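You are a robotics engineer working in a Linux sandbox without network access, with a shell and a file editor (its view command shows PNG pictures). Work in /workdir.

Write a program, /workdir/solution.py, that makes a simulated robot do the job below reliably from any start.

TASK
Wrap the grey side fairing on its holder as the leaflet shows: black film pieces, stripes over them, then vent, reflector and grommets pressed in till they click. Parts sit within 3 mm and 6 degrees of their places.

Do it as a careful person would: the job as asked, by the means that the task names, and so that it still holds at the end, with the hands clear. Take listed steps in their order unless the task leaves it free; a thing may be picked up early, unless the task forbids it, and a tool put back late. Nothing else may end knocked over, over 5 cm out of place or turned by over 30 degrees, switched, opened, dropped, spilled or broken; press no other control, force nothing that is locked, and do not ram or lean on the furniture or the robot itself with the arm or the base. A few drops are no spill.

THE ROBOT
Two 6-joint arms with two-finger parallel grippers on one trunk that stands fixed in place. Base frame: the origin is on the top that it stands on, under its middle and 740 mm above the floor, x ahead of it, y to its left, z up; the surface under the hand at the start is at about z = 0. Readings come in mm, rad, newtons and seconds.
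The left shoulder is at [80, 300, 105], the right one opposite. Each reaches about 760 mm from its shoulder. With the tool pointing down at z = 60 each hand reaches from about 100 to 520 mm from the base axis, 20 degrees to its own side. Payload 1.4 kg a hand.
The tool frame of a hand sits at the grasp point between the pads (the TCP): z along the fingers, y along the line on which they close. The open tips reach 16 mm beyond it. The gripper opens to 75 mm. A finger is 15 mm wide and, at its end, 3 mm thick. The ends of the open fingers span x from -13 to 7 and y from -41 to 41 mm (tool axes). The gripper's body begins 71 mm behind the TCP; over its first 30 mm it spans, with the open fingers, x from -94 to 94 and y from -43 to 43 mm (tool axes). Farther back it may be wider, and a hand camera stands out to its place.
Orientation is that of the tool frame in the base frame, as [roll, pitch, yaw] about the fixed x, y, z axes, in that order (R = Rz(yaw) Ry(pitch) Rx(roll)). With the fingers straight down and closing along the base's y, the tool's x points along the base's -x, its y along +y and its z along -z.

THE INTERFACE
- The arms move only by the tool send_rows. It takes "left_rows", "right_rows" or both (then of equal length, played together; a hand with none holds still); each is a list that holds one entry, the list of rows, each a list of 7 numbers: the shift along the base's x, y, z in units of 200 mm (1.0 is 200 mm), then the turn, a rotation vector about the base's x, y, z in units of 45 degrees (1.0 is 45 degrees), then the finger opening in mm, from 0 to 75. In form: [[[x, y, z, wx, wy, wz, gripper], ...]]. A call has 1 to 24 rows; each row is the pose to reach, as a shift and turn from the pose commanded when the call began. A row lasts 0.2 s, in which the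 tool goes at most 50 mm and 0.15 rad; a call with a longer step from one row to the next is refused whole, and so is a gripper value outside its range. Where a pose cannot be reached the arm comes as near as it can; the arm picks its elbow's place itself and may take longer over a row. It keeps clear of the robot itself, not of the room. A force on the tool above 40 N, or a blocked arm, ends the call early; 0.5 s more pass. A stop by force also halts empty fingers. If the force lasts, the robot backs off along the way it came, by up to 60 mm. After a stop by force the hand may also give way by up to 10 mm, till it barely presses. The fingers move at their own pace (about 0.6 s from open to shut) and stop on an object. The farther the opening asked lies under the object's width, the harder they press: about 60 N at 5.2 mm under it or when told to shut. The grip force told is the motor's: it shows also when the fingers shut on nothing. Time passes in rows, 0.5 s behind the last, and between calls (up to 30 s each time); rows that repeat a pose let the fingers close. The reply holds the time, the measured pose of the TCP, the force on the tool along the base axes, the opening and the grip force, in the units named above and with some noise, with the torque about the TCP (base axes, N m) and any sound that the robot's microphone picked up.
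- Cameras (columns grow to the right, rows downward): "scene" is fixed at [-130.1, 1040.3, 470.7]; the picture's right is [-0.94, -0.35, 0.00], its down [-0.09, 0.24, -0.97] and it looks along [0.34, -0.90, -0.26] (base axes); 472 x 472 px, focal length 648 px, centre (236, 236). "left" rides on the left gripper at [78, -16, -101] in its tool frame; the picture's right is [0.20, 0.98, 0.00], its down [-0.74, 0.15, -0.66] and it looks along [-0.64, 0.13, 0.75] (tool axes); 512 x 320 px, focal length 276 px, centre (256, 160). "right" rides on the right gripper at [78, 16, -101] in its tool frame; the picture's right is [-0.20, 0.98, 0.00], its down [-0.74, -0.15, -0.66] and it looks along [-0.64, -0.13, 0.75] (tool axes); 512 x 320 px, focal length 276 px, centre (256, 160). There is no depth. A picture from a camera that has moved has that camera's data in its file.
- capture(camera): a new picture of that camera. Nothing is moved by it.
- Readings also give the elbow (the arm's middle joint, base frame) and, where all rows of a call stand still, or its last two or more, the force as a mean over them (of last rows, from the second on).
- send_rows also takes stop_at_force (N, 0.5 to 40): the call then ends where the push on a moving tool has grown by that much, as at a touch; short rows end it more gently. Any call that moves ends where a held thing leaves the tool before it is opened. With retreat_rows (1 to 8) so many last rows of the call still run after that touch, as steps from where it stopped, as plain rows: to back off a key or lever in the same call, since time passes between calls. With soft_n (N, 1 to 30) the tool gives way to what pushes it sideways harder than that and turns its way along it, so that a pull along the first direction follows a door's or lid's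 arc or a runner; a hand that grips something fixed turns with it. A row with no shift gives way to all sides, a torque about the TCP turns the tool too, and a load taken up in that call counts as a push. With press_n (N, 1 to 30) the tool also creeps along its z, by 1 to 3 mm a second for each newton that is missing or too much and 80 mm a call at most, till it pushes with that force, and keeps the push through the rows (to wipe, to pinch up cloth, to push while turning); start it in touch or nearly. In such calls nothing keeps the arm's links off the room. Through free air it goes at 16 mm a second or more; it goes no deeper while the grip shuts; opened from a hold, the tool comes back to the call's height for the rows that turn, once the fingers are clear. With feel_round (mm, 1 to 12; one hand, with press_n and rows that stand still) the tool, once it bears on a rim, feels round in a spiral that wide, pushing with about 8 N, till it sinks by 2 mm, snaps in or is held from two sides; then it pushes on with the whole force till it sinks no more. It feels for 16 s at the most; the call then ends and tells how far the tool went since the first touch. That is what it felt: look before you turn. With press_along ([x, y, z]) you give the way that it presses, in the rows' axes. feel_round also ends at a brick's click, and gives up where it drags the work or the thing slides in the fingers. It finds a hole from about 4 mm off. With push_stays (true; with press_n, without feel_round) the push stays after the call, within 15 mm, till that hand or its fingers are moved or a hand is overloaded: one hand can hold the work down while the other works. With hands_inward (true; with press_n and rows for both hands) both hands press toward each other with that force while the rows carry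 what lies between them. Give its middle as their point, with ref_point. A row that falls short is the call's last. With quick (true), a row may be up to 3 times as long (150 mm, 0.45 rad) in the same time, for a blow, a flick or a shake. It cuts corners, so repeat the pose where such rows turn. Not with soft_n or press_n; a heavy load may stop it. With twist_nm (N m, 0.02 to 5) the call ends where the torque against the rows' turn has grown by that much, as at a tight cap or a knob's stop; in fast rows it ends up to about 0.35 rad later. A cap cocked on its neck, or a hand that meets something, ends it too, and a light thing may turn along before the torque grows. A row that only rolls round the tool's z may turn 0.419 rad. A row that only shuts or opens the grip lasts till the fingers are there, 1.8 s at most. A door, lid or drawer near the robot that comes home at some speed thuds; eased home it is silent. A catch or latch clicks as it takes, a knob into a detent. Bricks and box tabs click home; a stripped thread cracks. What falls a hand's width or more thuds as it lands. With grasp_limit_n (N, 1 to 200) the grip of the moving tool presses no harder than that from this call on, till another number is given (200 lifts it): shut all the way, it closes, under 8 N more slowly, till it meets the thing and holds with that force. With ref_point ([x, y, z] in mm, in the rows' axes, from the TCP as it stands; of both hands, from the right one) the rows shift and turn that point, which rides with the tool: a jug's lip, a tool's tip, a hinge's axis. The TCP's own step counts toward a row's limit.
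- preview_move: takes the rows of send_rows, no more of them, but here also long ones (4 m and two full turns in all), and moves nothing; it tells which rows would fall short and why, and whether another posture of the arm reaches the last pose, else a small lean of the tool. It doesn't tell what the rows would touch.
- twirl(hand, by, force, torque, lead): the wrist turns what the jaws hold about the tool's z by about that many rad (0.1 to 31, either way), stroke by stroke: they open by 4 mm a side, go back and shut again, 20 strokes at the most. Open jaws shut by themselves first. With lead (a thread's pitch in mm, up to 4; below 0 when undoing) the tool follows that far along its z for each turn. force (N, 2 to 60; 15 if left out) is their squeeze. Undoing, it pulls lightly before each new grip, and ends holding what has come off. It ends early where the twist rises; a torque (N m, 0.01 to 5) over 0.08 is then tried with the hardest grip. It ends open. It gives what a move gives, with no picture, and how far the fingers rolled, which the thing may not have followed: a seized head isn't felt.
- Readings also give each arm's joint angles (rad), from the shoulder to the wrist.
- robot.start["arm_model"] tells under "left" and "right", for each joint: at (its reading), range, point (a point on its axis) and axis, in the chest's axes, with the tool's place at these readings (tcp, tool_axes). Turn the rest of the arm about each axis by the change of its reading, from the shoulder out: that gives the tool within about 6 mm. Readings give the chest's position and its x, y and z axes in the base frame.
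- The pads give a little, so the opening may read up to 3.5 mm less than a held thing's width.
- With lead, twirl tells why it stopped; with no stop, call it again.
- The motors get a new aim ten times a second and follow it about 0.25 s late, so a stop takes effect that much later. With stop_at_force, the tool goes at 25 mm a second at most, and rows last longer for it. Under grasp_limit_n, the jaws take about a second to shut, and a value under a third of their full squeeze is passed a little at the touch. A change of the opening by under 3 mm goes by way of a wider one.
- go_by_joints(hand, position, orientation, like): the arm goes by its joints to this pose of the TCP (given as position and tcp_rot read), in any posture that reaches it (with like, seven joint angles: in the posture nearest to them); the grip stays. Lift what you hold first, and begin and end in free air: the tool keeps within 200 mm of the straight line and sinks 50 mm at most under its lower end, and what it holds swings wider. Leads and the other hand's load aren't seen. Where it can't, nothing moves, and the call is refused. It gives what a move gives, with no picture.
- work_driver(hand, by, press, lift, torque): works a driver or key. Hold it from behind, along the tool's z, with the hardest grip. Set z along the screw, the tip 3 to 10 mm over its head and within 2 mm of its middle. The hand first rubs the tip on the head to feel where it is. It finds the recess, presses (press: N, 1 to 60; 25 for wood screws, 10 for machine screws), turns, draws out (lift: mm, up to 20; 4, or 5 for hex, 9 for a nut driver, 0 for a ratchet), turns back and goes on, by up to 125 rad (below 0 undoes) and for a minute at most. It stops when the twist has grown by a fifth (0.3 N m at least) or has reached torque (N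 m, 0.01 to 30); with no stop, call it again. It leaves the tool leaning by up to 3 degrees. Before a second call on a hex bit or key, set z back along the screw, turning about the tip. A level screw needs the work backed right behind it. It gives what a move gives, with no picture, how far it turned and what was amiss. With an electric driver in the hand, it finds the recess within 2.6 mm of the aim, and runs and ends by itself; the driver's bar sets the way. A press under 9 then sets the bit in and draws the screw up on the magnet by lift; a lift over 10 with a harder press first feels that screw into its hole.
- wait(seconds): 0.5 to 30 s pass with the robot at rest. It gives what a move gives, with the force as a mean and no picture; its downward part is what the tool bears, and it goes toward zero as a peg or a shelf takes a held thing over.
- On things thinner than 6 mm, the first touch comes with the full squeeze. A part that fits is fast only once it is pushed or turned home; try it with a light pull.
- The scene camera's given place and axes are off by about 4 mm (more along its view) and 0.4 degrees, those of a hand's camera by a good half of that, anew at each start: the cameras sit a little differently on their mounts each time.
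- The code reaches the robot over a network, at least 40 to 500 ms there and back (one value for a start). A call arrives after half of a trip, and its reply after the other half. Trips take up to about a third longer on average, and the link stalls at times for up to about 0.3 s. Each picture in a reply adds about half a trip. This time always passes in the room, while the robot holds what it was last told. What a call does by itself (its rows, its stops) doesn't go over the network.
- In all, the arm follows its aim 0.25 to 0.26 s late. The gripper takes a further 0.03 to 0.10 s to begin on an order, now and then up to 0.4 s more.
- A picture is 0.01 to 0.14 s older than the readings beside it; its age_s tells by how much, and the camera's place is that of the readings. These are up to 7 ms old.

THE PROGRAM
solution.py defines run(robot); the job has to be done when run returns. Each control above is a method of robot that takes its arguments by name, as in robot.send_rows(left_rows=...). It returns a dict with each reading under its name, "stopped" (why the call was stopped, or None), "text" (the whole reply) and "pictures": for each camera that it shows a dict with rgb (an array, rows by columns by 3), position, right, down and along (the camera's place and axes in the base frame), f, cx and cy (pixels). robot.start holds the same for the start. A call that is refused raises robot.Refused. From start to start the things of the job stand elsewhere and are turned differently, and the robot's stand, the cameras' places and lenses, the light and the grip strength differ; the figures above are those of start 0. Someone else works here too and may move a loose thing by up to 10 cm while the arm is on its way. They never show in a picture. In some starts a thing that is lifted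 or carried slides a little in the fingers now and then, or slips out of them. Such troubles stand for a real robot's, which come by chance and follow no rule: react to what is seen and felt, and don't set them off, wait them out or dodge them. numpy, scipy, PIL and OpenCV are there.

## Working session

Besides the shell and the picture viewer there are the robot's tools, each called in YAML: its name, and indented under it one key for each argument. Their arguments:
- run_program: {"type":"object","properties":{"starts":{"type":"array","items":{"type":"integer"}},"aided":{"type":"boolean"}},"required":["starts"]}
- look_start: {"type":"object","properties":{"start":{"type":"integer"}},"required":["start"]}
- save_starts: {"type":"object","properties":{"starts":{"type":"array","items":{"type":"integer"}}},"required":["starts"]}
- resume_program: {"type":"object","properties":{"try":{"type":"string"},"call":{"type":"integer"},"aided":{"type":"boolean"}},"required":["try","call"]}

Start 0 reads:
t: 0.0
left_position: [397.3, 296.9, 112.3]
left_tcp_rot: [-3.138, -0.019, 3.141]
left_ft_force: [-0.2, 0.3, 0.1]
left_moment: [-0.01, -0.02, 0.01]
left_opening: 75.0
left_gripper_force: 0.2
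left_joint angles: [0.007, 0.447, 0.0, 1.332, 1.384, 1.567, 0.007]
left_elbow: [194.0, 298.8, 343.0]
right_position: [210.3, -516.6, 118.5]
right_tcp_rot: [-3.133, -0.005, 3.14]
right_ft_force: [0.1, -1.2, 0.4]
right_moment: [-0.02, 0.04, 0.02]
right_opening: 75.0
right_gripper_force: 0.1
right_joint angles: [-0.834, 0.068, 0.0, 1.782, 1.288, 1.58, -0.834]
right_elbow: [86.0, -328.3, 368.0]
chest position: [-0.1, -0.1, 105.0]
chest axes: [[1.0, 0.0, 0.0], [0.0, 1.0, 0.0], [0.0, 0.0, 1.0]]
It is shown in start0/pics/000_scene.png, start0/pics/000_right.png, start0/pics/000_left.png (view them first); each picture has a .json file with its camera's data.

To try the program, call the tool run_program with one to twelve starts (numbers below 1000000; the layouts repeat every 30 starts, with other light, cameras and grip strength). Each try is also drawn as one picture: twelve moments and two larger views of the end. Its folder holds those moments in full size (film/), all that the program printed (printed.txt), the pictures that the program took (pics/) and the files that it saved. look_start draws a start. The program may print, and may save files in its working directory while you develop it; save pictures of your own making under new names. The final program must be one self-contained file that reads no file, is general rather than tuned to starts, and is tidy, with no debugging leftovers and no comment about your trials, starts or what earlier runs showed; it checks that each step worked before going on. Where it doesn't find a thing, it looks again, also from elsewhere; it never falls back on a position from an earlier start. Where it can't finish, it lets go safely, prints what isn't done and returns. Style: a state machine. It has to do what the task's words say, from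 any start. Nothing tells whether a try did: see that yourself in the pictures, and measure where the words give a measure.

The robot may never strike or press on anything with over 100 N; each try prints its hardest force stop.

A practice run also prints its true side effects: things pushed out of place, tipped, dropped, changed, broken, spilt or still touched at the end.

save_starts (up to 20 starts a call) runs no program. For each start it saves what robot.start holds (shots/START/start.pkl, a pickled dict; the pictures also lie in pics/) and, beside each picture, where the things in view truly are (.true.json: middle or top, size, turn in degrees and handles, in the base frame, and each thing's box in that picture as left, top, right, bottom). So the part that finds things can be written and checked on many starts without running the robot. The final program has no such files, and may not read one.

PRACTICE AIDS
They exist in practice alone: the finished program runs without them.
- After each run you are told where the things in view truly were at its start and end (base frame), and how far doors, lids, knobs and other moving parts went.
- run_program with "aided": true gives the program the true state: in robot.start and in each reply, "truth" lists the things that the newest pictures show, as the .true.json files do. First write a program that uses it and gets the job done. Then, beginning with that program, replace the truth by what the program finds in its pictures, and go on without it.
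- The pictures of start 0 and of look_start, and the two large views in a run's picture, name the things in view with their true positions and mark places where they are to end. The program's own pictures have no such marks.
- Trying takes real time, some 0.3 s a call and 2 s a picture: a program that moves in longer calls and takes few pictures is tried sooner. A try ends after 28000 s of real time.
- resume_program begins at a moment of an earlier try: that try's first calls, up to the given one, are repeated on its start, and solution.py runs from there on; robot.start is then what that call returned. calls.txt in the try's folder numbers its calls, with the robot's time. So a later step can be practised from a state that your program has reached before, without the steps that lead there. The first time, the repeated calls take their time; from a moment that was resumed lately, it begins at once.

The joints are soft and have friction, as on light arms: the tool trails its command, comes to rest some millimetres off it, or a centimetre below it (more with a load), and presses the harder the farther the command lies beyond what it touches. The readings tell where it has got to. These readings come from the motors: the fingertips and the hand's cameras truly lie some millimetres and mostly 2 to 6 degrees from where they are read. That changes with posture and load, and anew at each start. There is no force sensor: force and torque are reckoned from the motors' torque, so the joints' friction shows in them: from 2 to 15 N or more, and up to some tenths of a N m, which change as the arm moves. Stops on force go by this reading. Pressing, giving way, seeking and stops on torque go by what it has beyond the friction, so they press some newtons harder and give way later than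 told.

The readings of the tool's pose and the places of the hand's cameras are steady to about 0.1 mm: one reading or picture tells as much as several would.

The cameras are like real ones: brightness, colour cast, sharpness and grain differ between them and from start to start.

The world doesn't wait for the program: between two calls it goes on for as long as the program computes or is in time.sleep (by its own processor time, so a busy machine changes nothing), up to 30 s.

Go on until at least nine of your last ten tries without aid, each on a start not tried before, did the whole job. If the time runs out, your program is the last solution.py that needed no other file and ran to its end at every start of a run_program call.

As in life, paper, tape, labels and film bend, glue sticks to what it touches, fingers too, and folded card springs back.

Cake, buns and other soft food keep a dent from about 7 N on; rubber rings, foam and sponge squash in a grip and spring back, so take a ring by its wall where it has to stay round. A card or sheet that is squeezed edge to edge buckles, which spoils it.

```bash
cd /workdir; ls -laR . | head -50; cat start0/pics/*.json; nproc; free -g; python3 -V
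```

```text
.:
total 16
drwxr-xr-x  4 agent agent 4096 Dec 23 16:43 .
drwxr-xr-x 22 root  root  4096 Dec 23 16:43 ..
drwxr-xr-x  2 agent agent 4096 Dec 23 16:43 pics
drwxr-xr-x  3 agent agent 4096 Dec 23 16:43 start0

./pics:
total 8
drwxr-xr-x 2 agent agent 4096 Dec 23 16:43 .
drwxr-xr-x 4 agent agent 4096 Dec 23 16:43 ..

./start0:
total 12
drwxr-xr-x 3 agent agent 4096 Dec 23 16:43 .
drwxr-xr-x 4 agent agent 4096 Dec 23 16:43 ..
drwxr-xr-x 2 agent agent 4096 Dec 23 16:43 pics

./start0/pics:
total 732
drwxr-xr-x 2 agent agent   4096 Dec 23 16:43 .
drwxr-xr-x 3 agent agent   4096 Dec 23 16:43 ..
-rw-r--r-- 1 agent agent    193 Jan  1  1970 000_left.json
-rw-r--r-- 1 agent agent 187850 Jan  1  1970 000_left.png
-rw-r--r-- 1 agent agent    197 Jan  1  1970 000_right.json
-rw-r--r-- 1 agent agent 212009 Jan  1  1970 000_right.png
-rw-r--r-- 1 agent agent    197 Jan  1  1970 000_scene.json
-rw-r--r-- 1 agent agent 326782 Jan  1  1970 000_scene.png
{"position": [321.8, 281.4, 213.8], "right": [-0.2041, 0.979, 0.0013], "down": [0.7507, 0.1556, 0.642], "along": [0.6283, 0.1319, -0.7667], "f": 275.6, "cx": 256.0, "cy": 160.0, "age_s": 0.042}{"position": [133.4, -499.0, 219.3], "right": [0.2032, 0.9791, -0.0085], "down": [0.7413, -0.1482, 0.6546], "along": [0.6396, -0.1394, -0.756], "f": 275.6, "cx": 256.0, "cy": 160.0, "age_s": 0.047}{"position": [-130.1, 1040.3, 470.7], "right": [-0.9359, -0.3523, 0.0], "down": [-0.091, 0.2417, -0.9661], "along": [0.3404, -0.9041, -0.2582], "f": 648.4, "cx": 236.0, "cy": 236.0, "age_s": 0.019}2
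               total        used        free      shared  buff/cache   available
Mem:               3           0           3           0           0           3
Swap:              0           0           0
Python 3.13.15
```

View /workdir/start0/pics/000_scene.png

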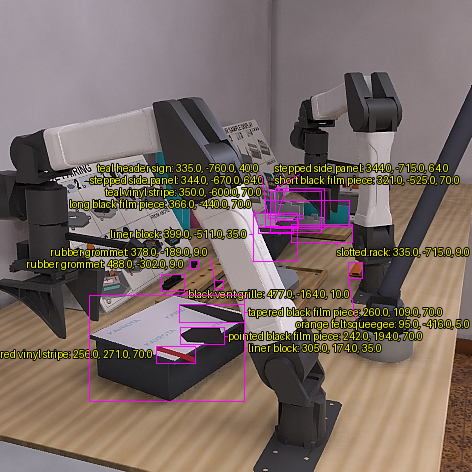

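View /workdir/start0/pics/000_left.png

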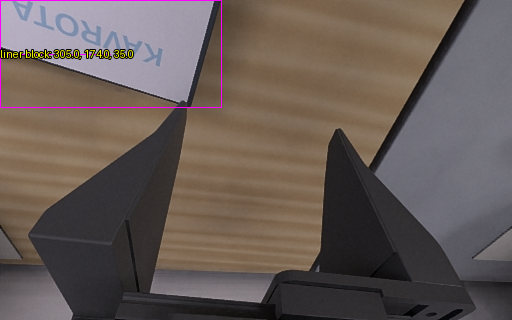

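View /workdir/start0/pics/000_right.png

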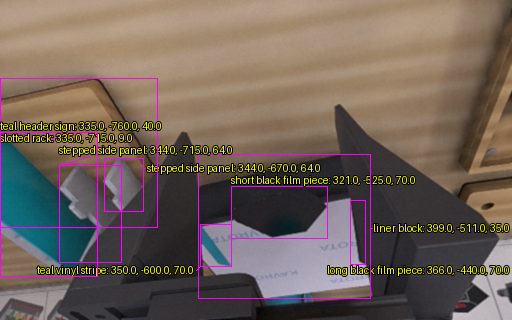

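save_starts:
  starts: [0,1,2,3,4,5,6,7,8,9,10,11,12,13,14,15,16,17,18,19]

```text
shots/0: start.pkl, pics/000_scene.true.json, pics/000_right.true.json, pics/000_left.true.json
shots/1: start.pkl, pics/000_scene.true.json, pics/000_right.true.json, pics/000_left.true.json
shots/2: start.pkl, pics/000_scene.true.json, pics/000_right.true.json, pics/000_left.true.json
shots/3: start.pkl, pics/000_scene.true.json, pics/000_right.true.json, pics/000_left.true.json
shots/4: start.pkl, pics/000_scene.true.json, pics/000_right.true.json, pics/000_left.true.json
shots/5: start.pkl, pics/000_scene.true.json, pics/000_right.true.json, pics/000_left.true.json
shots/6: start.pkl, pics/000_scene.true.json, pics/000_right.true.json, pics/000_left.true.json
shots/7: start.pkl, pics/000_scene.true.json, pics/000_right.true.json, pics/000_left.true.json
shots/8: start.pkl, pics/000_scene.true.json, pics/000_right.true.json, pics/000_left.true.json
shots/9: start.pkl, pics/000_scene.true.json, pics/000_right.true.json, pics/000_left.true.json
shots/10: start.pkl, pics/000_scene.true.json, pics/000_right.true.json, pics/000_left.true.json
shots/11: start.pkl, pics/000_scene.true.json, pics/000_right.true.json, pics/000_left.true.json
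shots/12: start.pkl, pics/000_scene.true.json, pics/000_right.true.json, pics/000_left.true.json
shots/13: start.pkl, pics/000_scene.true.json, pics/000_right.true.json, pics/000_left.true.json
shots/14: start.pkl, pics/000_scene.true.json, pics/000_right.true.json, pics/000_left.true.json
shots/15: start.pkl, pics/000_scene.true.json, pics/000_right.true.json, pics/000_left.true.json
shots/16: start.pkl, pics/000_scene.true.json, pics/000_right.true.json, pics/000_left.true.json
shots/17: start.pkl, pics/000_scene.true.json, pics/000_right.true.json, pics/000_left.true.json
shots/18: start.pkl, pics/000_scene.true.json, pics/000_right.true.json, pics/000_left.true.json
shots/19: start.pkl, pics/000_scene.true.json, pics/000_right.true.json, pics/000_left.true.json
```

look_start:
  start: 1

```text
t: 0.0
left_position: [398.2, 296.0, 111.9]
left_tcp_rot: [-3.133, -0.016, 3.142]
left_ft_force: [0.5, 0.2, -0.1]
left_moment: [-0.01, 0.01, 0.0]
left_opening: 75.0
left_gripper_force: 0.1
left_joint angles: [0.007, 0.447, 0.0, 1.332, 1.381, 1.562, 0.005]
left_elbow: [193.9, 298.9, 343.1]
right_position: [398.7, -296.7, 119.1]
right_tcp_rot: [3.136, -0.031, 3.14]
right_ft_force: [0.0, -0.8, 0.3]
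right_moment: [-0.02, -0.01, -0.05]
right_opening: 75.0
right_gripper_force: 0.0
right_joint angles: [0.005, 0.466, 0.0, 1.278, 1.431, 1.566, 0.009]
right_elbow: [199.0, -299.0, 341.0]
chest position: [-0.2, 0.0, 105.0]
chest axes: [[1.0, 0.0, 0.0], [0.0, 1.0, 0.0], [0.0, 0.0, 1.0]]
pictures: runs/002_start1/pics/000_scene.png, runs/002_start1/pics/000_right.png, runs/002_start1/pics/000_left.png
```

```bash
cd /workdir; ls shots/0 shots/0/pics; for f in shots/0/pics/*.true.json; do echo $f; cat $f; echo; done; python3 -c "
import pickle
d=pickle.load(open('shots/0/start.pkl','rb'))
for k,v in d.items():
    if k!='pictures': print(k,':',v)
print({k:{a:(b if a!='rgb' else b.shape) for a,b in v.items()} for k,v in d['pictures'].items()})
"
```

```text
shots/0:
pics
start.pkl

shots/0/pics:
000_left.json
000_left.png
000_left.true.json
000_right.json
000_right.png
000_right.true.json
000_scene.json
000_scene.png
000_scene.true.json
shots/0/pics/000_left.true.json
{"time_s": 0.0, "things": [{"name": "long black film piece", "centre": [366.0, -440.0, 70.0], "size": [166.0, 42.0, 0.0], "yaw": -175.0, "tilt": 0, "foot_top_z": [70.0, 71.0]}, {"name": "teal vinyl stripe", "centre": [350.0, -600.0, 70.0], "size": [102.0, 12.0, 0.0], "yaw": -175.0, "tilt": 0, "foot_top_z": [70.0, 71.0]}, {"name": "tapered black film piece", "centre": [260.0, 109.0, 70.0], "size": [156.0, 41.0, 0.0], "yaw": -12.0, "tilt": 0, "foot_top_z": [70.0, 71.0]}, {"name": "red vinyl stripe", "centre": [256.0, 271.0, 70.0], "size": [80.0, 12.0, 0.0], "yaw": -12.0, "tilt": 0, "foot_top_z": [68.0, 71.0]}, {"name": "pointed black film piece", "centre": [242.0, 194.0, 70.0], "size": [75.0, 71.0, 0.0], "yaw": -12.0, "tilt": 0, "foot_top_z": [70.0, 71.0]}, {"name": "short black film piece", "centre": [321.0, -525.0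, 70.0], "size": [61.0, 81.0, 0.0], "yaw": -175.0, "tilt": 0, "foot_top_z": [70.0, 71.0]}, {"name": "black vent grille", "centre": [477.0, -164.0, 10.0], "size": [65.0, 28.0, 19.0], "yaw": -94.0, "tilt": 0, "foot_top_z": [0.0, 19.0]}, {"name": "rubber grommet", "centre": [488.0, -302.0, 9.0], "size": [19.0, 19.0, 17.0], "yaw": -144.0, "tilt": 0, "foot_top_z": [0.0, 17.0]}, {"name": "rubber grommet", "centre": [378.0, -189.0, 9.0], "size": [19.0, 19.0, 17.0], "yaw": 175.0, "tilt": 0, "foot_top_z": [0.0, 17.0]}, {"name": "liner block", "centre": [305.0, 174.0, 35.0], "size": [210.0, 168.0, 70.0], "yaw": -102.0, "tilt": 0, "foot_top_z": [0.0, 70.0], "box": [0, 0, 221, 107]}, {"name": "orange felt squeegee", "centre": [95.0, -416.0, 5.0], "size": [100.0, 75.0, 9.0], "yaw": -88.0, "tilt": 0, "foot_top_z": [0.0, 9.0]}, {"name": "liner block", "centre": [399.0, -511.0, 35.0], "size": [210.0, 168.0, 70.0], "yaw": -85.0, "tilt": 0, "foot_top_z": [0.0, 70.0]}, {"name": "stepped side panel", "centre": [344.0, -670.0, 64.0], "size": [6.0, 146.0, 117.0], "yaw": -90.0, "tilt": 0, "foot_top_z": [5.0, 122.0]}, {"name": "stepped side panel", "centre": [344.0, -715.0, 64.0], "size": [6.0, 146.0, 117.0], "yaw": -90.0, "tilt": 0, "foot_top_z": [5.0, 122.0]}, {"name": "slotted rack", "centre": [335.0, -715.0, 9.0], "size": [124.0, 274.0, 18.0], "yaw": -90.0, "tilt": 0, "foot_top_z": [0.0, 18.0]}, {"name": "teal header sign", "centre": [335.0, -760.0, 40.0], "size": [250.0, 3.0, 72.0], "yaw": 0.0, "tilt": 0, "foot_top_z": [4.0, 76.0]}]}
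shots/0/pics/000_right.true.json
{"time_s": 0.0, "things": [{"name": "long black film piece", "centre": [366.0, -440.0, 70.0], "size": [166.0, 42.0, 0.0], "yaw": -175.0, "tilt": 0, "foot_top_z": [70.0, 71.0], "box": [350, 200, 365, 264]}, {"name": "teal vinyl stripe", "centre": [350.0, -600.0, 70.0], "size": [102.0, 12.0, 0.0], "yaw": -175.0, "tilt": 0, "foot_top_z": [70.0, 71.0], "box": [200, 224, 231, 266]}, {"name": "tapered black film piece", "centre": [260.0, 109.0, 70.0], "size": [156.0, 41.0, 0.0], "yaw": -12.0, "tilt": 0, "foot_top_z": [70.0, 71.0]}, {"name": "red vinyl stripe", "centre": [256.0, 271.0, 70.0], "size": [80.0, 12.0, 0.0], "yaw": -12.0, "tilt": 0, "foot_top_z": [68.0, 71.0]}, {"name": "pointed black film piece", "centre": [242.0, 194.0, 70.0], "size": [75.0, 71.0, 0.0], "yaw": -12.0, "tilt": 0, "foot_top_z": [70.0, 71.0]}, {"name": "short black film piece", "centre": [321.0, -525.0, 70.0], "size": [61.0, 81.0, 0.0], "yaw": -175.0, "tilt": 0, "foot_top_z": [70.0, 71.0], "box": [231, 186, 327, 238]}, {"name": "black vent grille", "centre": [477.0, -164.0, 10.0], "size": [65.0, 28.0, 19.0], "yaw": -94.0, "tilt": 0, "foot_top_z": [0.0, 19.0]}, {"name": "rubber grommet", "centre": [488.0, -302.0, 9.0], "size": [19.0, 19.0, 17.0], "yaw": -144.0, "tilt": 0, "foot_top_z": [0.0, 17.0]}, {"name": "rubber grommet", "centre": [378.0, -189.0, 9.0], "size": [19.0, 19.0, 17.0], "yaw": 175.0, "tilt": 0, "foot_top_z": [0.0, 17.0]}, {"name": "liner block", "centre": [305.0, 174.0, 35.0], "size": [210.0, 168.0, 70.0], "yaw": -102.0, "tilt": 0, "foot_top_z": [0.0, 70.0]}, {"name": "orange felt squeegee", "centre": [95.0, -416.0, 5.0], "size": [100.0, 75.0, 9.0], "yaw": -88.0, "tilt": 0, "foot_top_z": [0.0, 9.0]}, {"name": "liner block", "centre": [399.0, -511.0, 35.0],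 "size": [210.0, 168.0, 70.0], "yaw": -85.0, "tilt": 0, "foot_top_z": [0.0, 70.0], "box": [198, 154, 370, 298]}, {"name": "stepped side panel", "centre": [344.0, -670.0, 64.0], "size": [6.0, 146.0, 117.0], "yaw": -90.0, "tilt": 0, "foot_top_z": [5.0, 122.0], "box": [104, 158, 143, 211]}, {"name": "stepped side panel", "centre": [344.0, -715.0, 64.0], "size": [6.0, 146.0, 117.0], "yaw": -90.0, "tilt": 0, "foot_top_z": [5.0, 122.0], "box": [59, 165, 121, 262]}, {"name": "slotted rack", "centre": [335.0, -715.0, 9.0], "size": [124.0, 274.0, 18.0], "yaw": -90.0, "tilt": 0, "foot_top_z": [0.0, 18.0], "box": [0, 78, 157, 227]}, {"name": "teal header sign", "centre": [335.0, -760.0, 40.0], "size": [250.0, 3.0, 72.0], "yaw": 0.0, "tilt": 0, "foot_top_z": [4.0, 76.0], "box": [0, 132, 97, 276]}]}
shots/0/pics/000_scene.true.json
{"time_s": 0.0, "things": [{"name": "long black film piece", "centre": [366.0, -440.0, 70.0], "size": [166.0, 42.0, 0.0], "yaw": -175.0, "tilt": 0, "foot_top_z": [70.0, 71.0], "box": [258, 227, 293, 233]}, {"name": "teal vinyl stripe", "centre": [350.0, -600.0, 70.0], "size": [102.0, 12.0, 0.0], "yaw": -175.0, "tilt": 0, "foot_top_z": [70.0, 71.0], "box": [268, 215, 303, 218]}, {"name": "tapered black film piece", "centre": [260.0, 109.0, 70.0], "size": [156.0, 41.0, 0.0], "yaw": -12.0, "tilt": 0, "foot_top_z": [70.0, 71.0], "box": [179, 304, 244, 322]}, {"name": "red vinyl stripe", "centre": [256.0, 271.0, 70.0], "size": [80.0, 12.0, 0.0], "yaw": -12.0, "tilt": 0, "foot_top_z": [68.0, 71.0], "box": [156, 346, 195, 363]}, {"name": "pointed black film piece", "centre": [242.0, 194.0, 70.0], "size": [75.0, 71.0, 0.0], "yaw": -12.0, "tilt": 0, "foot_top_z": [70.0, 71.0], "box": [180, 327, 224, 344]}, {"name": "short black film piece", "centre": [321.0, -525.0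, 70.0], "size": [61.0, 81.0, 0.0], "yaw": -175.0, "tilt": 0, "foot_top_z": [70.0, 71.0], "box": [275, 220, 298, 227]}, {"name": "black vent grille", "centre": [477.0, -164.0, 10.0], "size": [65.0, 28.0, 19.0], "yaw": -94.0, "tilt": 0, "foot_top_z": [0.0, 19.0], "box": [161, 274, 184, 291]}, {"name": "rubber grommet", "centre": [488.0, -302.0, 9.0], "size": [19.0, 19.0, 17.0], "yaw": -144.0, "tilt": 0, "foot_top_z": [0.0, 17.0], "box": [190, 260, 198, 268]}, {"name": "rubber grommet", "centre": [378.0, -189.0, 9.0], "size": [19.0, 19.0, 17.0], "yaw": 175.0, "tilt": 0, "foot_top_z": [0.0, 17.0], "box": [214, 280, 223, 288]}, {"name": "liner block", "centre": [305.0, 174.0, 35.0], "size": [210.0, 168.0, 70.0], "yaw": -102.0, "tilt": 0, "foot_top_z": [0.0, 70.0], "box": [89, 295, 244, 401]}, {"name": "orange felt squeegee", "centre": [95.0, -416.0, 5.0], "size": [100.0, 75.0, 9.0], "yaw": -88.0, "tilt": 0, "foot_top_z": [0.0, 9.0], "box": [348, 262, 362, 278]}, {"name": "liner block", "centre": [399.0, -511.0, 35.0], "size": [210.0, 168.0, 70.0], "yaw": -85.0, "tilt": 0, "foot_top_z": [0.0, 70.0], "box": [253, 213, 297, 261]}, {"name": "stepped side panel", "centre": [344.0, -670.0, 64.0], "size": [6.0, 146.0, 117.0], "yaw": -90.0, "tilt": 0, "foot_top_z": [5.0, 122.0], "box": [270, 191, 321, 232]}, {"name": "stepped side panel", "centre": [344.0, -715.0, 64.0], "size": [6.0, 146.0, 117.0], "yaw": -90.0, "tilt": 0, "foot_top_z": [5.0, 122.0], "box": [275, 188, 324, 228]}, {"name": "slotted rack", "centre": [335.0, -715.0, 9.0], "size": [124.0, 274.0, 18.0], "yaw": -90.0, "tilt": 0, "foot_top_z": [0.0, 18.0], "box": [291, 224, 352, 242]}, {"name": "teal header sign", "centre": [335.0, -760.0, 40.0], "size": [250.0, 3.0, 72.0], "yaw": 0.0, "tilt": 0, "foot_top_z": [4.0, 76.0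], "box": [265, 200, 349, 226]}]}
stopped : None
text : t: 0.0
left_position: [397.3, 296.9, 112.3]
left_tcp_rot: [-3.138, -0.019, 3.141]
left_ft_force: [-0.2, 0.3, 0.1]
left_moment: [-0.01, -0.02, 0.01]
left_opening: 75.0
left_gripper_force: 0.2
left_joint angles: [0.007, 0.447, 0.0, 1.332, 1.384, 1.567, 0.007]
left_elbow: [194.0, 298.8, 343.0]
right_position: [210.3, -516.6, 118.5]
right_tcp_rot: [-3.133, -0.005, 3.14]
right_ft_force: [0.1, -1.2, 0.4]
right_moment: [-0.02, 0.04, 0.02]
right_opening: 75.0
right_gripper_force: 0.1
right_joint angles: [-0.834, 0.068, 0.0, 1.782, 1.288, 1.58, -0.834]
right_elbow: [86.0, -328.3, 368.0]
chest position: [-0.1, -0.1, 105.0]
chest axes: [[1.0, 0.0, 0.0], [0.0, 1.0, 0.0], [0.0, 0.0, 1.0]]
t : 0.0
left_position : [397.3, 296.9, 112.3]
left_tcp_rot : [-3.138, -0.019, 3.141]
left_ft_force : [-0.2, 0.3, 0.1]
left_moment : [-0.01, -0.02, 0.01]
left_opening : 75.0
left_gripper_force : 0.2
left_joint angles : [0.007, 0.447, 0.0, 1.332, 1.384, 1.567, 0.007]
left_elbow : [194.0, 298.8, 343.0]
right_position : [210.3, -516.6, 118.5]
right_tcp_rot : [-3.133, -0.005, 3.14]
right_ft_force : [0.1, -1.2, 0.4]
right_moment : [-0.02, 0.04, 0.02]
right_opening : 75.0
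right_gripper_force : 0.1
right_joint angles : [-0.834, 0.068, 0.0, 1.782, 1.288, 1.58, -0.834]
right_elbow : [86.0, -328.3, 368.0]
chest position : [-0.1, -0.1, 105.0]
chest axes : [[1.0, 0.0, 0.0], [0.0, 1.0, 0.0], [0.0, 0.0, 1.0]]
arm_model : {'left': {'at': [0.00663, 0.44593, 0.0, 1.33186, 1.38335, 1.56783, 0.00733], 'range': [[-2.58309, 3.01942], [-1.53589, 2.05949], [0.0, 0.0], [0.03491, 3.05433], [-1.53589, 1.53589], [0.03491, 3.10669], [-2.05949, 2.05949]], 'point': [[60.0, 300.0, -40.9], [80.0, 299.8, 0.0], [80.0, 299.8, 0.0], [193.9, 299.1, 238.2], [446.0, 297.4, 246.6], [484.0, 297.2, 171.8], [443.8, 297.3, 137.3]], 'axis': [[0.0, 0.0, -1.0], [0.0067, 1.0, 0.0], [0.0, 0.0, 0.0], [0.0067, 1.0, 0.0], [0.0067, 1.0, 0.0], [0.9998, -0.0067, -0.0195], [0.0195, 0.0029, 0.9998]], 'slides': [False, False, False, False, False, False, False], 'tcp': [397.3, 296.9, 7.2], 'tool_axes': [[-0.9998, -0.0006, 0.0195], [-0.0006, 1.0, -0.0028], [-0.0195, -0.0029, -0.9998]]}, 'right': {'at': [-0.83479, 0.06894, 0.0, 1.78111, 1.28893, 1.57987, -0.83339], 'range': [[-2.58309, 3.01942], [-1.53589, 2.05949], [0.0, 0.0], [0.03491, 3.05433], [-1.53589, 1.53589], [0.03491, 3.10669], [-2.05949, 2.05949]], 'point': [[60.0, -300.0, -40.9], [73.4, -314.8, 0.0], [73.4, -314.8, 0.0], [85.6, -328.3, 263.4], [254.9, -515.1, 253.6], [281.5, -544.5, 179.7], [254.8, -515.5, 144.3]], 'axis': [[0.0, 0.0, 1.0], [0.7411, 0.6714, 0.0], [0.0, 0.0, 0.0], [0.7411, 0.6714, 0.0], [0.7411, 0.6714, 0.0], [-0.6714, 0.7411, -0.0026], [-0.005, -0.0081, -1.0]], 'slides': [False, False, False, False, False, False, False], 'tcp': [210.1, -516.5, 13.5], 'tool_axes': [[-1.0, 0.0013, 0.005], [0.0013, 1.0, -0.0081], [-0.005, -0.0081, -1.0]]}}
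{'scene': {'position': array([-130.1, 1040.3,  470.7]), 'right': array([-0.9359, -0.3523,  0.    ]), 'down': array([-0.091 ,  0.2417, -0.9661]), 'along': array([ 0.3404, -0.9041, -0.2582]), 'f': 648.4, 'cx': 236.0, 'cy': 236.0, 'age_s': 0.019, 'rgb': (472, 472, 3)}, 'right': {'position': array([ 133.4, -499. ,  219.3]), 'right': array([ 0.2032,  0.9791, -0.0085]), 'down': array([ 0.7413, -0.1482,  0.6546]), 'along': array([ 0.6396, -0.1394, -0.756 ]), 'f': 275.6, 'cx': 256.0, 'cy': 160.0, 'age_s': 0.047, 'rgb': (320, 512, 3)}, 'left': {'position': array([321.8, 281.4, 213.8]), 'right': array([-0.2041,  0.979 ,  0.0013]), 'down': array([0.7507, 0.1556, 0.642 ]), 'along': array([ 0.6283,  0.1319, -0.7667]), 'f': 275.6, 'cx': 256.0, 'cy': 160.0, 'age_s': 0.042, 'rgb': (320, 512, 3)}}
```

```bash
cd /workdir; mkdir -p v; python3 -c "
from PIL import Image
ims=[Image.open(f'shots/{i}/pics/000_scene.png') for i in range(12)]
W=Image.new('RGB',(472*4,472*3))
for i,im in enumerate(ims): W.paste(im,((i%4)*472,(i//4)*472))
W.save('v/scenes.png')
"
```

```text
(no output)
```

View /workdir/v/scenes.png

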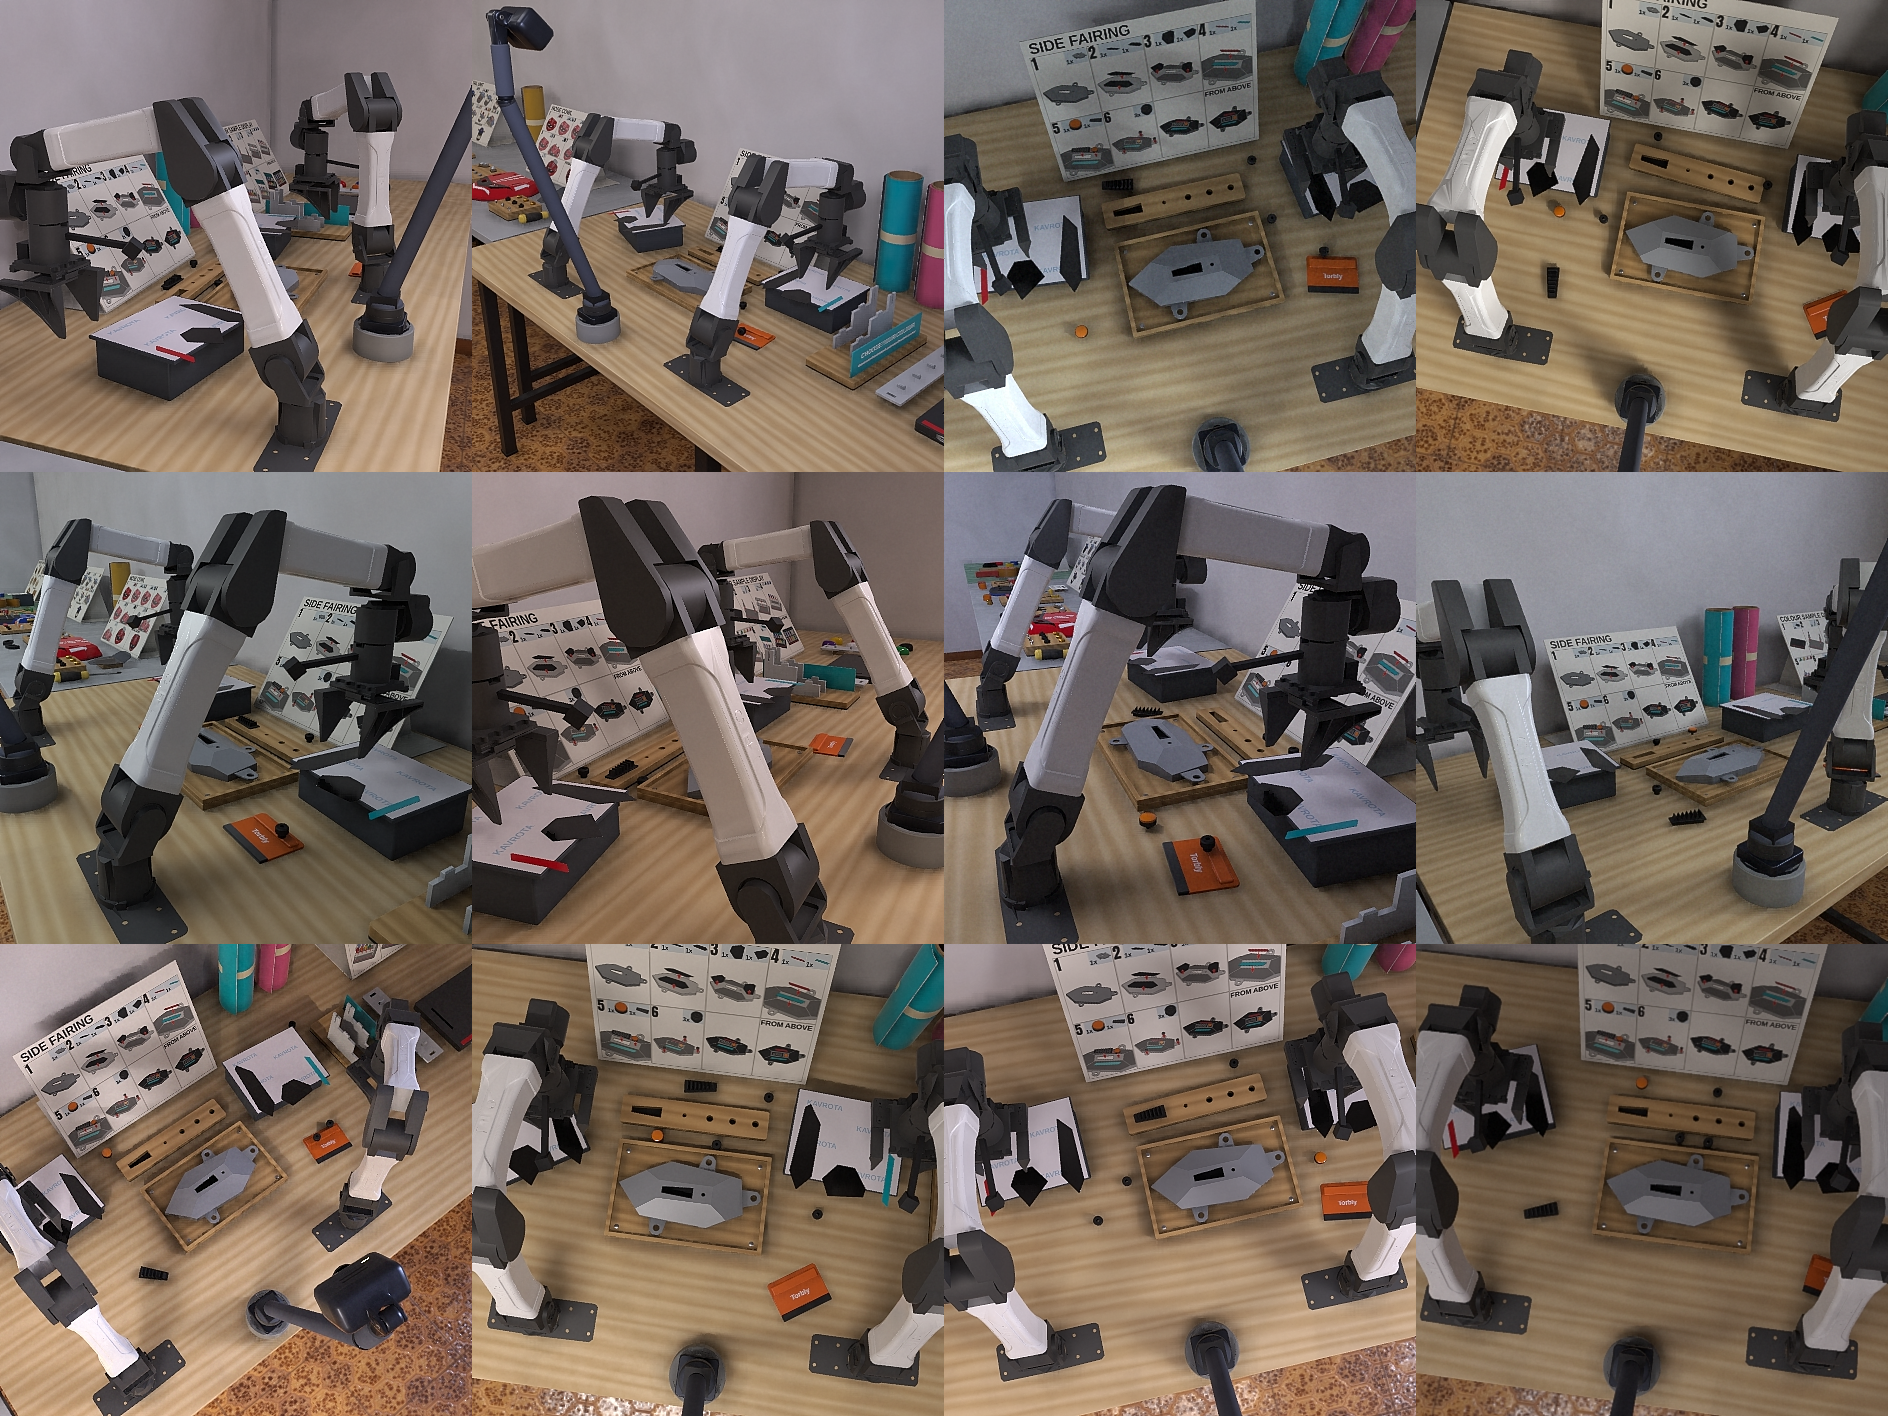

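```bash
cd /workdir; python3 -c "
import json
for i in range(20):
    d=json.load(open(f'shots/{i}/pics/000_scene.true.json'))
    c=json.load(open(f'shots/{i}/pics/000_scene.json'))
    print('---',i,c['position'],c['f'], [k for k in d if k!='things'])
    if i in (2,3,9):
      for t in d['things']:
        print('  ',{k:v for k,v in t.items() if k!='box'})
"
```

```text
--- 0 [-130.1, 1040.3, 470.7] 648.4 ['time_s']
--- 1 [-684.4, -1139.9, 755.5] 648.4 ['time_s']
--- 2 [66.5, 61.3, 1059.8] 552.6 ['time_s']
   {'name': 'long black film piece', 'centre': [422.0, -303.0, 70.0], 'size': [166.0, 42.0, 0.0], 'yaw': -175.0, 'tilt': 0, 'foot_top_z': [70.0, 71.0]}
   {'name': 'teal vinyl stripe', 'centre': [404.0, -462.0, 70.0], 'size': [102.0, 12.0, 0.0], 'yaw': -175.0, 'tilt': 0, 'foot_top_z': [70.0, 71.0]}
   {'name': 'tapered black film piece', 'centre': [398.0, 190.0, 70.0], 'size': [156.0, 41.0, 0.0], 'yaw': -6.0, 'tilt': 0, 'foot_top_z': [70.0, 71.0]}
   {'name': 'red vinyl stripe', 'centre': [376.0, 351.0, 70.0], 'size': [80.0, 12.0, 0.0], 'yaw': -6.0, 'tilt': 0, 'foot_top_z': [68.0, 71.0]}
   {'name': 'pointed black film piece', 'centre': [369.0, 273.0, 70.0], 'size': [75.0, 71.0, 0.0], 'yaw': -6.0, 'tilt': 0, 'foot_top_z': [70.0, 71.0]}
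   {'name': 'short black film piece', 'centre': [375.0, -387.0, 70.0], 'size': [61.0, 81.0, 0.0], 'yaw': -175.0, 'tilt': 0, 'foot_top_z': [70.0, 71.0]}
   {'name': 'black vent grille', 'centre': [538.0, 74.0, 10.0], 'size': [65.0, 28.0, 19.0], 'yaw': -102.0, 'tilt': 0, 'foot_top_z': [0.0, 19.0]}
   {'name': 'orange reflector', 'centre': [259.0, 201.0, 10.0], 'size': [24.0, 24.0, 20.0], 'yaw': 34.0, 'tilt': 0, 'foot_top_z': [0.0, 20.0]}
   {'name': 'rubber grommet', 'centre': [526.0, -210.0, 9.0], 'size': [19.0, 19.0, 17.0], 'yaw': -131.0, 'tilt': 0, 'foot_top_z': [0.0, 17.0]}
   {'name': 'rubber grommet', 'centre': [391.0, -213.0, 9.0], 'size': [19.0, 19.0, 17.0], 'yaw': 34.0, 'tilt': 0, 'foot_top_z': [0.0, 17.0]}
   {'name': 'rubber grommet', 'centre': [300.0, -295.0, 9.0], 'size': [19.0, 19.0, 17.0], 'yaw': -106.0, 'tilt': 93, 'foot_top_z': [-4.0, 22.0]}
   {'name': 'liner block', 'centre': [435.0, 260.0, 35.0], 'size': [210.0, 168.0, 70.0], 'yaw': -96.0, 'tilt': 0, 'foot_top_z': [0.0, 70.0]}
   {'name': 'liner block', 'centre': [454.0, -374.0, 35.0], 'size': [210.0, 168.0, 70.0], 'yaw': -85.0, 'tilt': 0, 'foot_top_z': [0.0, 70.0]}
   {'name': 'orange felt squeegee', 'centre': [253.0, -298.0, 5.0], 'size': [100.0, 75.0, 9.0], 'yaw': -106.0, 'tilt': 0, 'foot_top_z': [0.0, 9.0]}
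   {'name': 'stepped side panel', 'centre': [394.0, -520.0, 64.0], 'size': [6.0, 146.0, 117.0], 'yaw': -90.0, 'tilt': 0, 'foot_top_z': [5.0, 122.0]}
   {'name': 'grey side fairing', 'centre': [318.0, -41.0, 27.0], 'size': [272.0, 164.0, 30.0], 'yaw': -90.0, 'tilt': 0, 'foot_top_z': [12.0, 42.0]}
--- 3 [139.7, 7.9, 1092.2] 521.0 ['time_s']
   {'name': 'long black film piece', 'centre': [434.0, -257.0, 70.0], 'size': [166.0, 42.0, 0.0], 'yaw': 180.0, 'tilt': 0, 'foot_top_z': [70.0, 71.0]}
   {'name': 'teal vinyl stripe', 'centre': [402.0, -413.0, 70.0], 'size': [102.0, 12.0, 0.0], 'yaw': 180.0, 'tilt': 0, 'foot_top_z': [70.0, 71.0]}
   {'name': 'tapered black film piece', 'centre': [429.0, 196.0, 70.0], 'size': [156.0, 41.0, 0.0], 'yaw': 0.0, 'tilt': 0, 'foot_top_z': [70.0, 71.0]}
   {'name': 'red vinyl stripe', 'centre': [391.0, 354.0, 70.0], 'size': [80.0, 12.0, 0.0], 'yaw': 0.0, 'tilt': 0, 'foot_top_z': [68.0, 71.0]}
   {'name': 'pointed black film piece', 'centre': [390.0, 277.0, 70.0], 'size': [75.0, 71.0, 0.0], 'yaw': 0.0, 'tilt': 0, 'foot_top_z': [70.0, 71.0]}
   {'name': 'short black film piece', 'centre': [380.0, -337.0, 70.0], 'size': [61.0, 81.0, 0.0], 'yaw': 180.0, 'tilt': 0, 'foot_top_z': [70.0, 71.0]}
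   {'name': 'black vent grille', 'centre': [193.0, 224.0, 10.0], 'size': [65.0, 28.0, 19.0], 'yaw': 10.0, 'tilt': 0, 'foot_top_z': [0.0, 19.0]}
   {'name': 'orange reflector', 'centre': [343.0, 241.0, 10.0], 'size': [24.0, 24.0, 20.0], 'yaw': 175.0, 'tilt': 0, 'foot_top_z': [0.0, 20.0]}
   {'name': 'rubber grommet', 'centre': [345.0, 146.0, 9.0], 'size': [19.0, 19.0, 17.0], 'yaw': 39.0, 'tilt': 0, 'foot_top_z': [0.0, 17.0]}
   {'name': 'rubber grommet', 'centre': [547.0, 66.0, 9.0], 'size': [19.0, 19.0, 17.0], 'yaw': -1.0, 'tilt': 0, 'foot_top_z': [0.0, 17.0]}
   {'name': 'rubber grommet', 'centre': [481.0, -183.0, 16.0], 'size': [19.0, 19.0, 17.0], 'yaw': -51.0, 'tilt': 5, 'foot_top_z': [6.0, 26.0]}
   {'name': 'liner block', 'centre': [459.0, 270.0, 35.0], 'size': [210.0, 168.0, 70.0], 'yaw': -90.0, 'tilt': 0, 'foot_top_z': [0.0, 70.0]}
   {'name': 'liner block', 'centre': [459.0, -330.0, 35.0], 'size': [210.0, 168.0, 70.0], 'yaw': -90.0, 'tilt': 0, 'foot_top_z': [0.0, 70.0]}
   {'name': 'orange felt squeegee', 'centre': [237.0, -358.0, 5.0], 'size': [100.0, 75.0, 9.0], 'yaw': -59.0, 'tilt': 0, 'foot_top_z': [0.0, 9.0]}
   {'name': 'stepped side panel', 'centre': [394.0, -520.0, 64.0], 'size': [6.0, 146.0, 117.0], 'yaw': -90.0, 'tilt': 0, 'foot_top_z': [5.0, 122.0]}
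   {'name': 'grey side fairing', 'centre': [318.0, -41.0, 27.0], 'size': [272.0, 164.0, 30.0], 'yaw': -90.0, 'tilt': 0, 'foot_top_z': [12.0, 42.0]}
--- 4 [-86.4, -784.9, 389.9] 490.5 ['time_s']
--- 5 [-84.4, 713.5, 401.5] 562.4 ['time_s']
--- 6 [32.4, -825.0, 416.5] 528.7 ['time_s']
--- 7 [-378.6, 512.5, 445.7] 491.7 ['time_s']
--- 8 [-159.5, 225.9, 1438.5] 648.4 ['time_s']
--- 9 [162.6, 1.9, 1041.3] 544.4 ['time_s']
   {'name': 'long black film piece', 'centre': [429.0, -144.0, 70.0], 'size': [166.0, 42.0, 0.0], 'yaw': 176.0, 'tilt': 0, 'foot_top_z': [70.0, 71.0]}
   {'name': 'teal vinyl stripe', 'centre': [386.0, -298.0, 70.0], 'size': [102.0, 12.0, 0.0], 'yaw': 176.0, 'tilt': 0, 'foot_top_z': [70.0, 71.0]}
   {'name': 'tapered black film piece', 'centre': [403.0, 302.0, 70.0], 'size': [156.0, 41.0, 0.0], 'yaw': 32.0, 'tilt': 0, 'foot_top_z': [70.0, 71.0]}
   {'name': 'pointed black film piece', 'centre': [331.0, 358.0, 70.0], 'size': [75.0, 71.0, 0.0], 'yaw': 32.0, 'tilt': 0, 'foot_top_z': [70.0, 71.0]}
   {'name': 'short black film piece', 'centre': [371.0, -221.0, 70.0], 'size': [61.0, 81.0, 0.0], 'yaw': 176.0, 'tilt': 0, 'foot_top_z': [70.0, 71.0]}
   {'name': 'black vent grille', 'centre': [540.0, 67.0, 10.0], 'size': [65.0, 28.0, 19.0], 'yaw': 95.0, 'tilt': 0, 'foot_top_z': [0.0, 19.0]}
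   {'name': 'orange reflector', 'centre': [427.0, 137.0, 10.0], 'size': [24.0, 24.0, 20.0], 'yaw': 176.0, 'tilt': 0, 'foot_top_z': [0.0, 20.0]}
   {'name': 'rubber grommet', 'centre': [534.0, -70.0, 9.0], 'size': [19.0, 19.0, 17.0], 'yaw': 76.0, 'tilt': 0, 'foot_top_z': [0.0, 17.0]}
   {'name': 'rubber grommet', 'centre': [425.0, 20.0, 9.0], 'size': [19.0, 19.0, 17.0], 'yaw': -143.0, 'tilt': 0, 'foot_top_z': [0.0, 17.0]}
   {'name': 'rubber grommet', 'centre': [315.0, -187.0, 9.0], 'size': [19.0, 19.0, 17.0], 'yaw': -143.0, 'tilt': 0, 'foot_top_z': [0.0, 17.0]}
   {'name': 'liner block', 'centre': [392.0, 385.0, 35.0], 'size': [210.0, 168.0, 70.0], 'yaw': -58.0, 'tilt': 0, 'foot_top_z': [0.0, 70.0]}
   {'name': 'liner block', 'centre': [448.0, -218.0, 35.0], 'size': [210.0, 168.0, 70.0], 'yaw': -94.0, 'tilt': 0, 'foot_top_z': [0.0, 70.0]}
   {'name': 'stepped side panel', 'centre': [394.0, -420.0, 64.0], 'size': [6.0, 146.0, 117.0], 'yaw': -90.0, 'tilt': 0, 'foot_top_z': [5.0, 122.0]}
   {'name': 'stepped side panel', 'centre': [394.0, -465.0, 64.0], 'size': [6.0, 146.0, 117.0], 'yaw': -90.0, 'tilt': 0, 'foot_top_z': [5.0, 122.0]}
   {'name': 'slotted rack', 'centre': [385.0, -465.0, 9.0], 'size': [124.0, 274.0, 18.0], 'yaw': -90.0, 'tilt': 0, 'foot_top_z': [0.0, 18.0]}
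   {'name': 'teal header sign', 'centre': [385.0, -510.0, 40.0], 'size': [250.0, 3.0, 72.0], 'yaw': 0.0, 'tilt': 0, 'foot_top_z': [4.0, 76.0]}
--- 10 [133.0, 22.1, 1072.4] 544.4 ['time_s']
--- 11 [82.8, -29.9, 1076.3] 571.3 ['time_s']
--- 12 [-37.8, -1149.5, 455.0] 648.4 ['time_s']
--- 13 [35.1, -7.9, 1076.7] 515.3 ['time_s']
--- 14 [-276.3, 623.2, 433.9] 479.4 ['time_s']
--- 15 [134.2, -102.0, 1083.9] 451.7 ['time_s']
--- 16 [-158.0, 450.5, 787.8] 618.2 ['time_s']
--- 17 [105.0, -255.2, 1047.6] 475.9 ['time_s']
--- 18 [-328.8, -1113.8, 476.3] 648.4 ['time_s']
--- 19 [-259.0, -1125.0, 608.6] 648.4 ['time_s']
```

look_start:
  start: 9

```text
t: 0.0
left_position: [397.1, 296.6, 112.7]
left_tcp_rot: [-3.136, -0.021, -3.14]
left_ft_force: [-0.4, 0.0, 0.9]
left_moment: [0.02, 0.01, -0.02]
left_opening: 75.0
left_gripper_force: 0.2
left_joint angles: [0.005, 0.447, 0.0, 1.328, 1.388, 1.566, 0.007]
left_elbow: [194.0, 298.9, 343.0]
right_position: [399.0, -296.9, 119.1]
right_tcp_rot: [3.136, -0.026, 3.14]
right_ft_force: [-0.4, -0.6, 0.3]
right_moment: [-0.01, 0.0, 0.04]
right_opening: 75.0
right_gripper_force: 0.1
right_joint angles: [0.005, 0.464, 0.0, 1.279, 1.424, 1.566, 0.007]
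right_elbow: [198.0, -298.9, 340.8]
chest position: [-0.1, 0.1, 105.1]
chest axes: [[1.0, 0.0, 0.0], [0.0, 1.0, 0.0], [0.0, 0.0, 1.0]]
pictures: runs/003_start9/pics/000_scene.png, runs/003_start9/pics/000_right.png, runs/003_start9/pics/000_left.png
```

save_starts:
  starts: [20,21,22,23,24,25,26,27,28,29]

```text
shots/20: start.pkl, pics/000_scene.true.json, pics/000_right.true.json, pics/000_left.true.json
shots/21: start.pkl, pics/000_scene.true.json, pics/000_right.true.json, pics/000_left.true.json
shots/22: start.pkl, pics/000_scene.true.json, pics/000_right.true.json, pics/000_left.true.json
shots/23: start.pkl, pics/000_scene.true.json, pics/000_right.true.json, pics/000_left.true.json
shots/24: start.pkl, pics/000_scene.true.json, pics/000_right.true.json, pics/000_left.true.json
shots/25: start.pkl, pics/000_scene.true.json, pics/000_right.true.json, pics/000_left.true.json
shots/26: start.pkl, pics/000_scene.true.json, pics/000_right.true.json, pics/000_left.true.json
shots/27: start.pkl, pics/000_scene.true.json, pics/000_right.true.json, pics/000_left.true.json
shots/28: start.pkl, pics/000_scene.true.json, pics/000_right.true.json, pics/000_left.true.json
shots/29: start.pkl, pics/000_scene.true.json, pics/000_right.true.json, pics/000_left.true.json
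```

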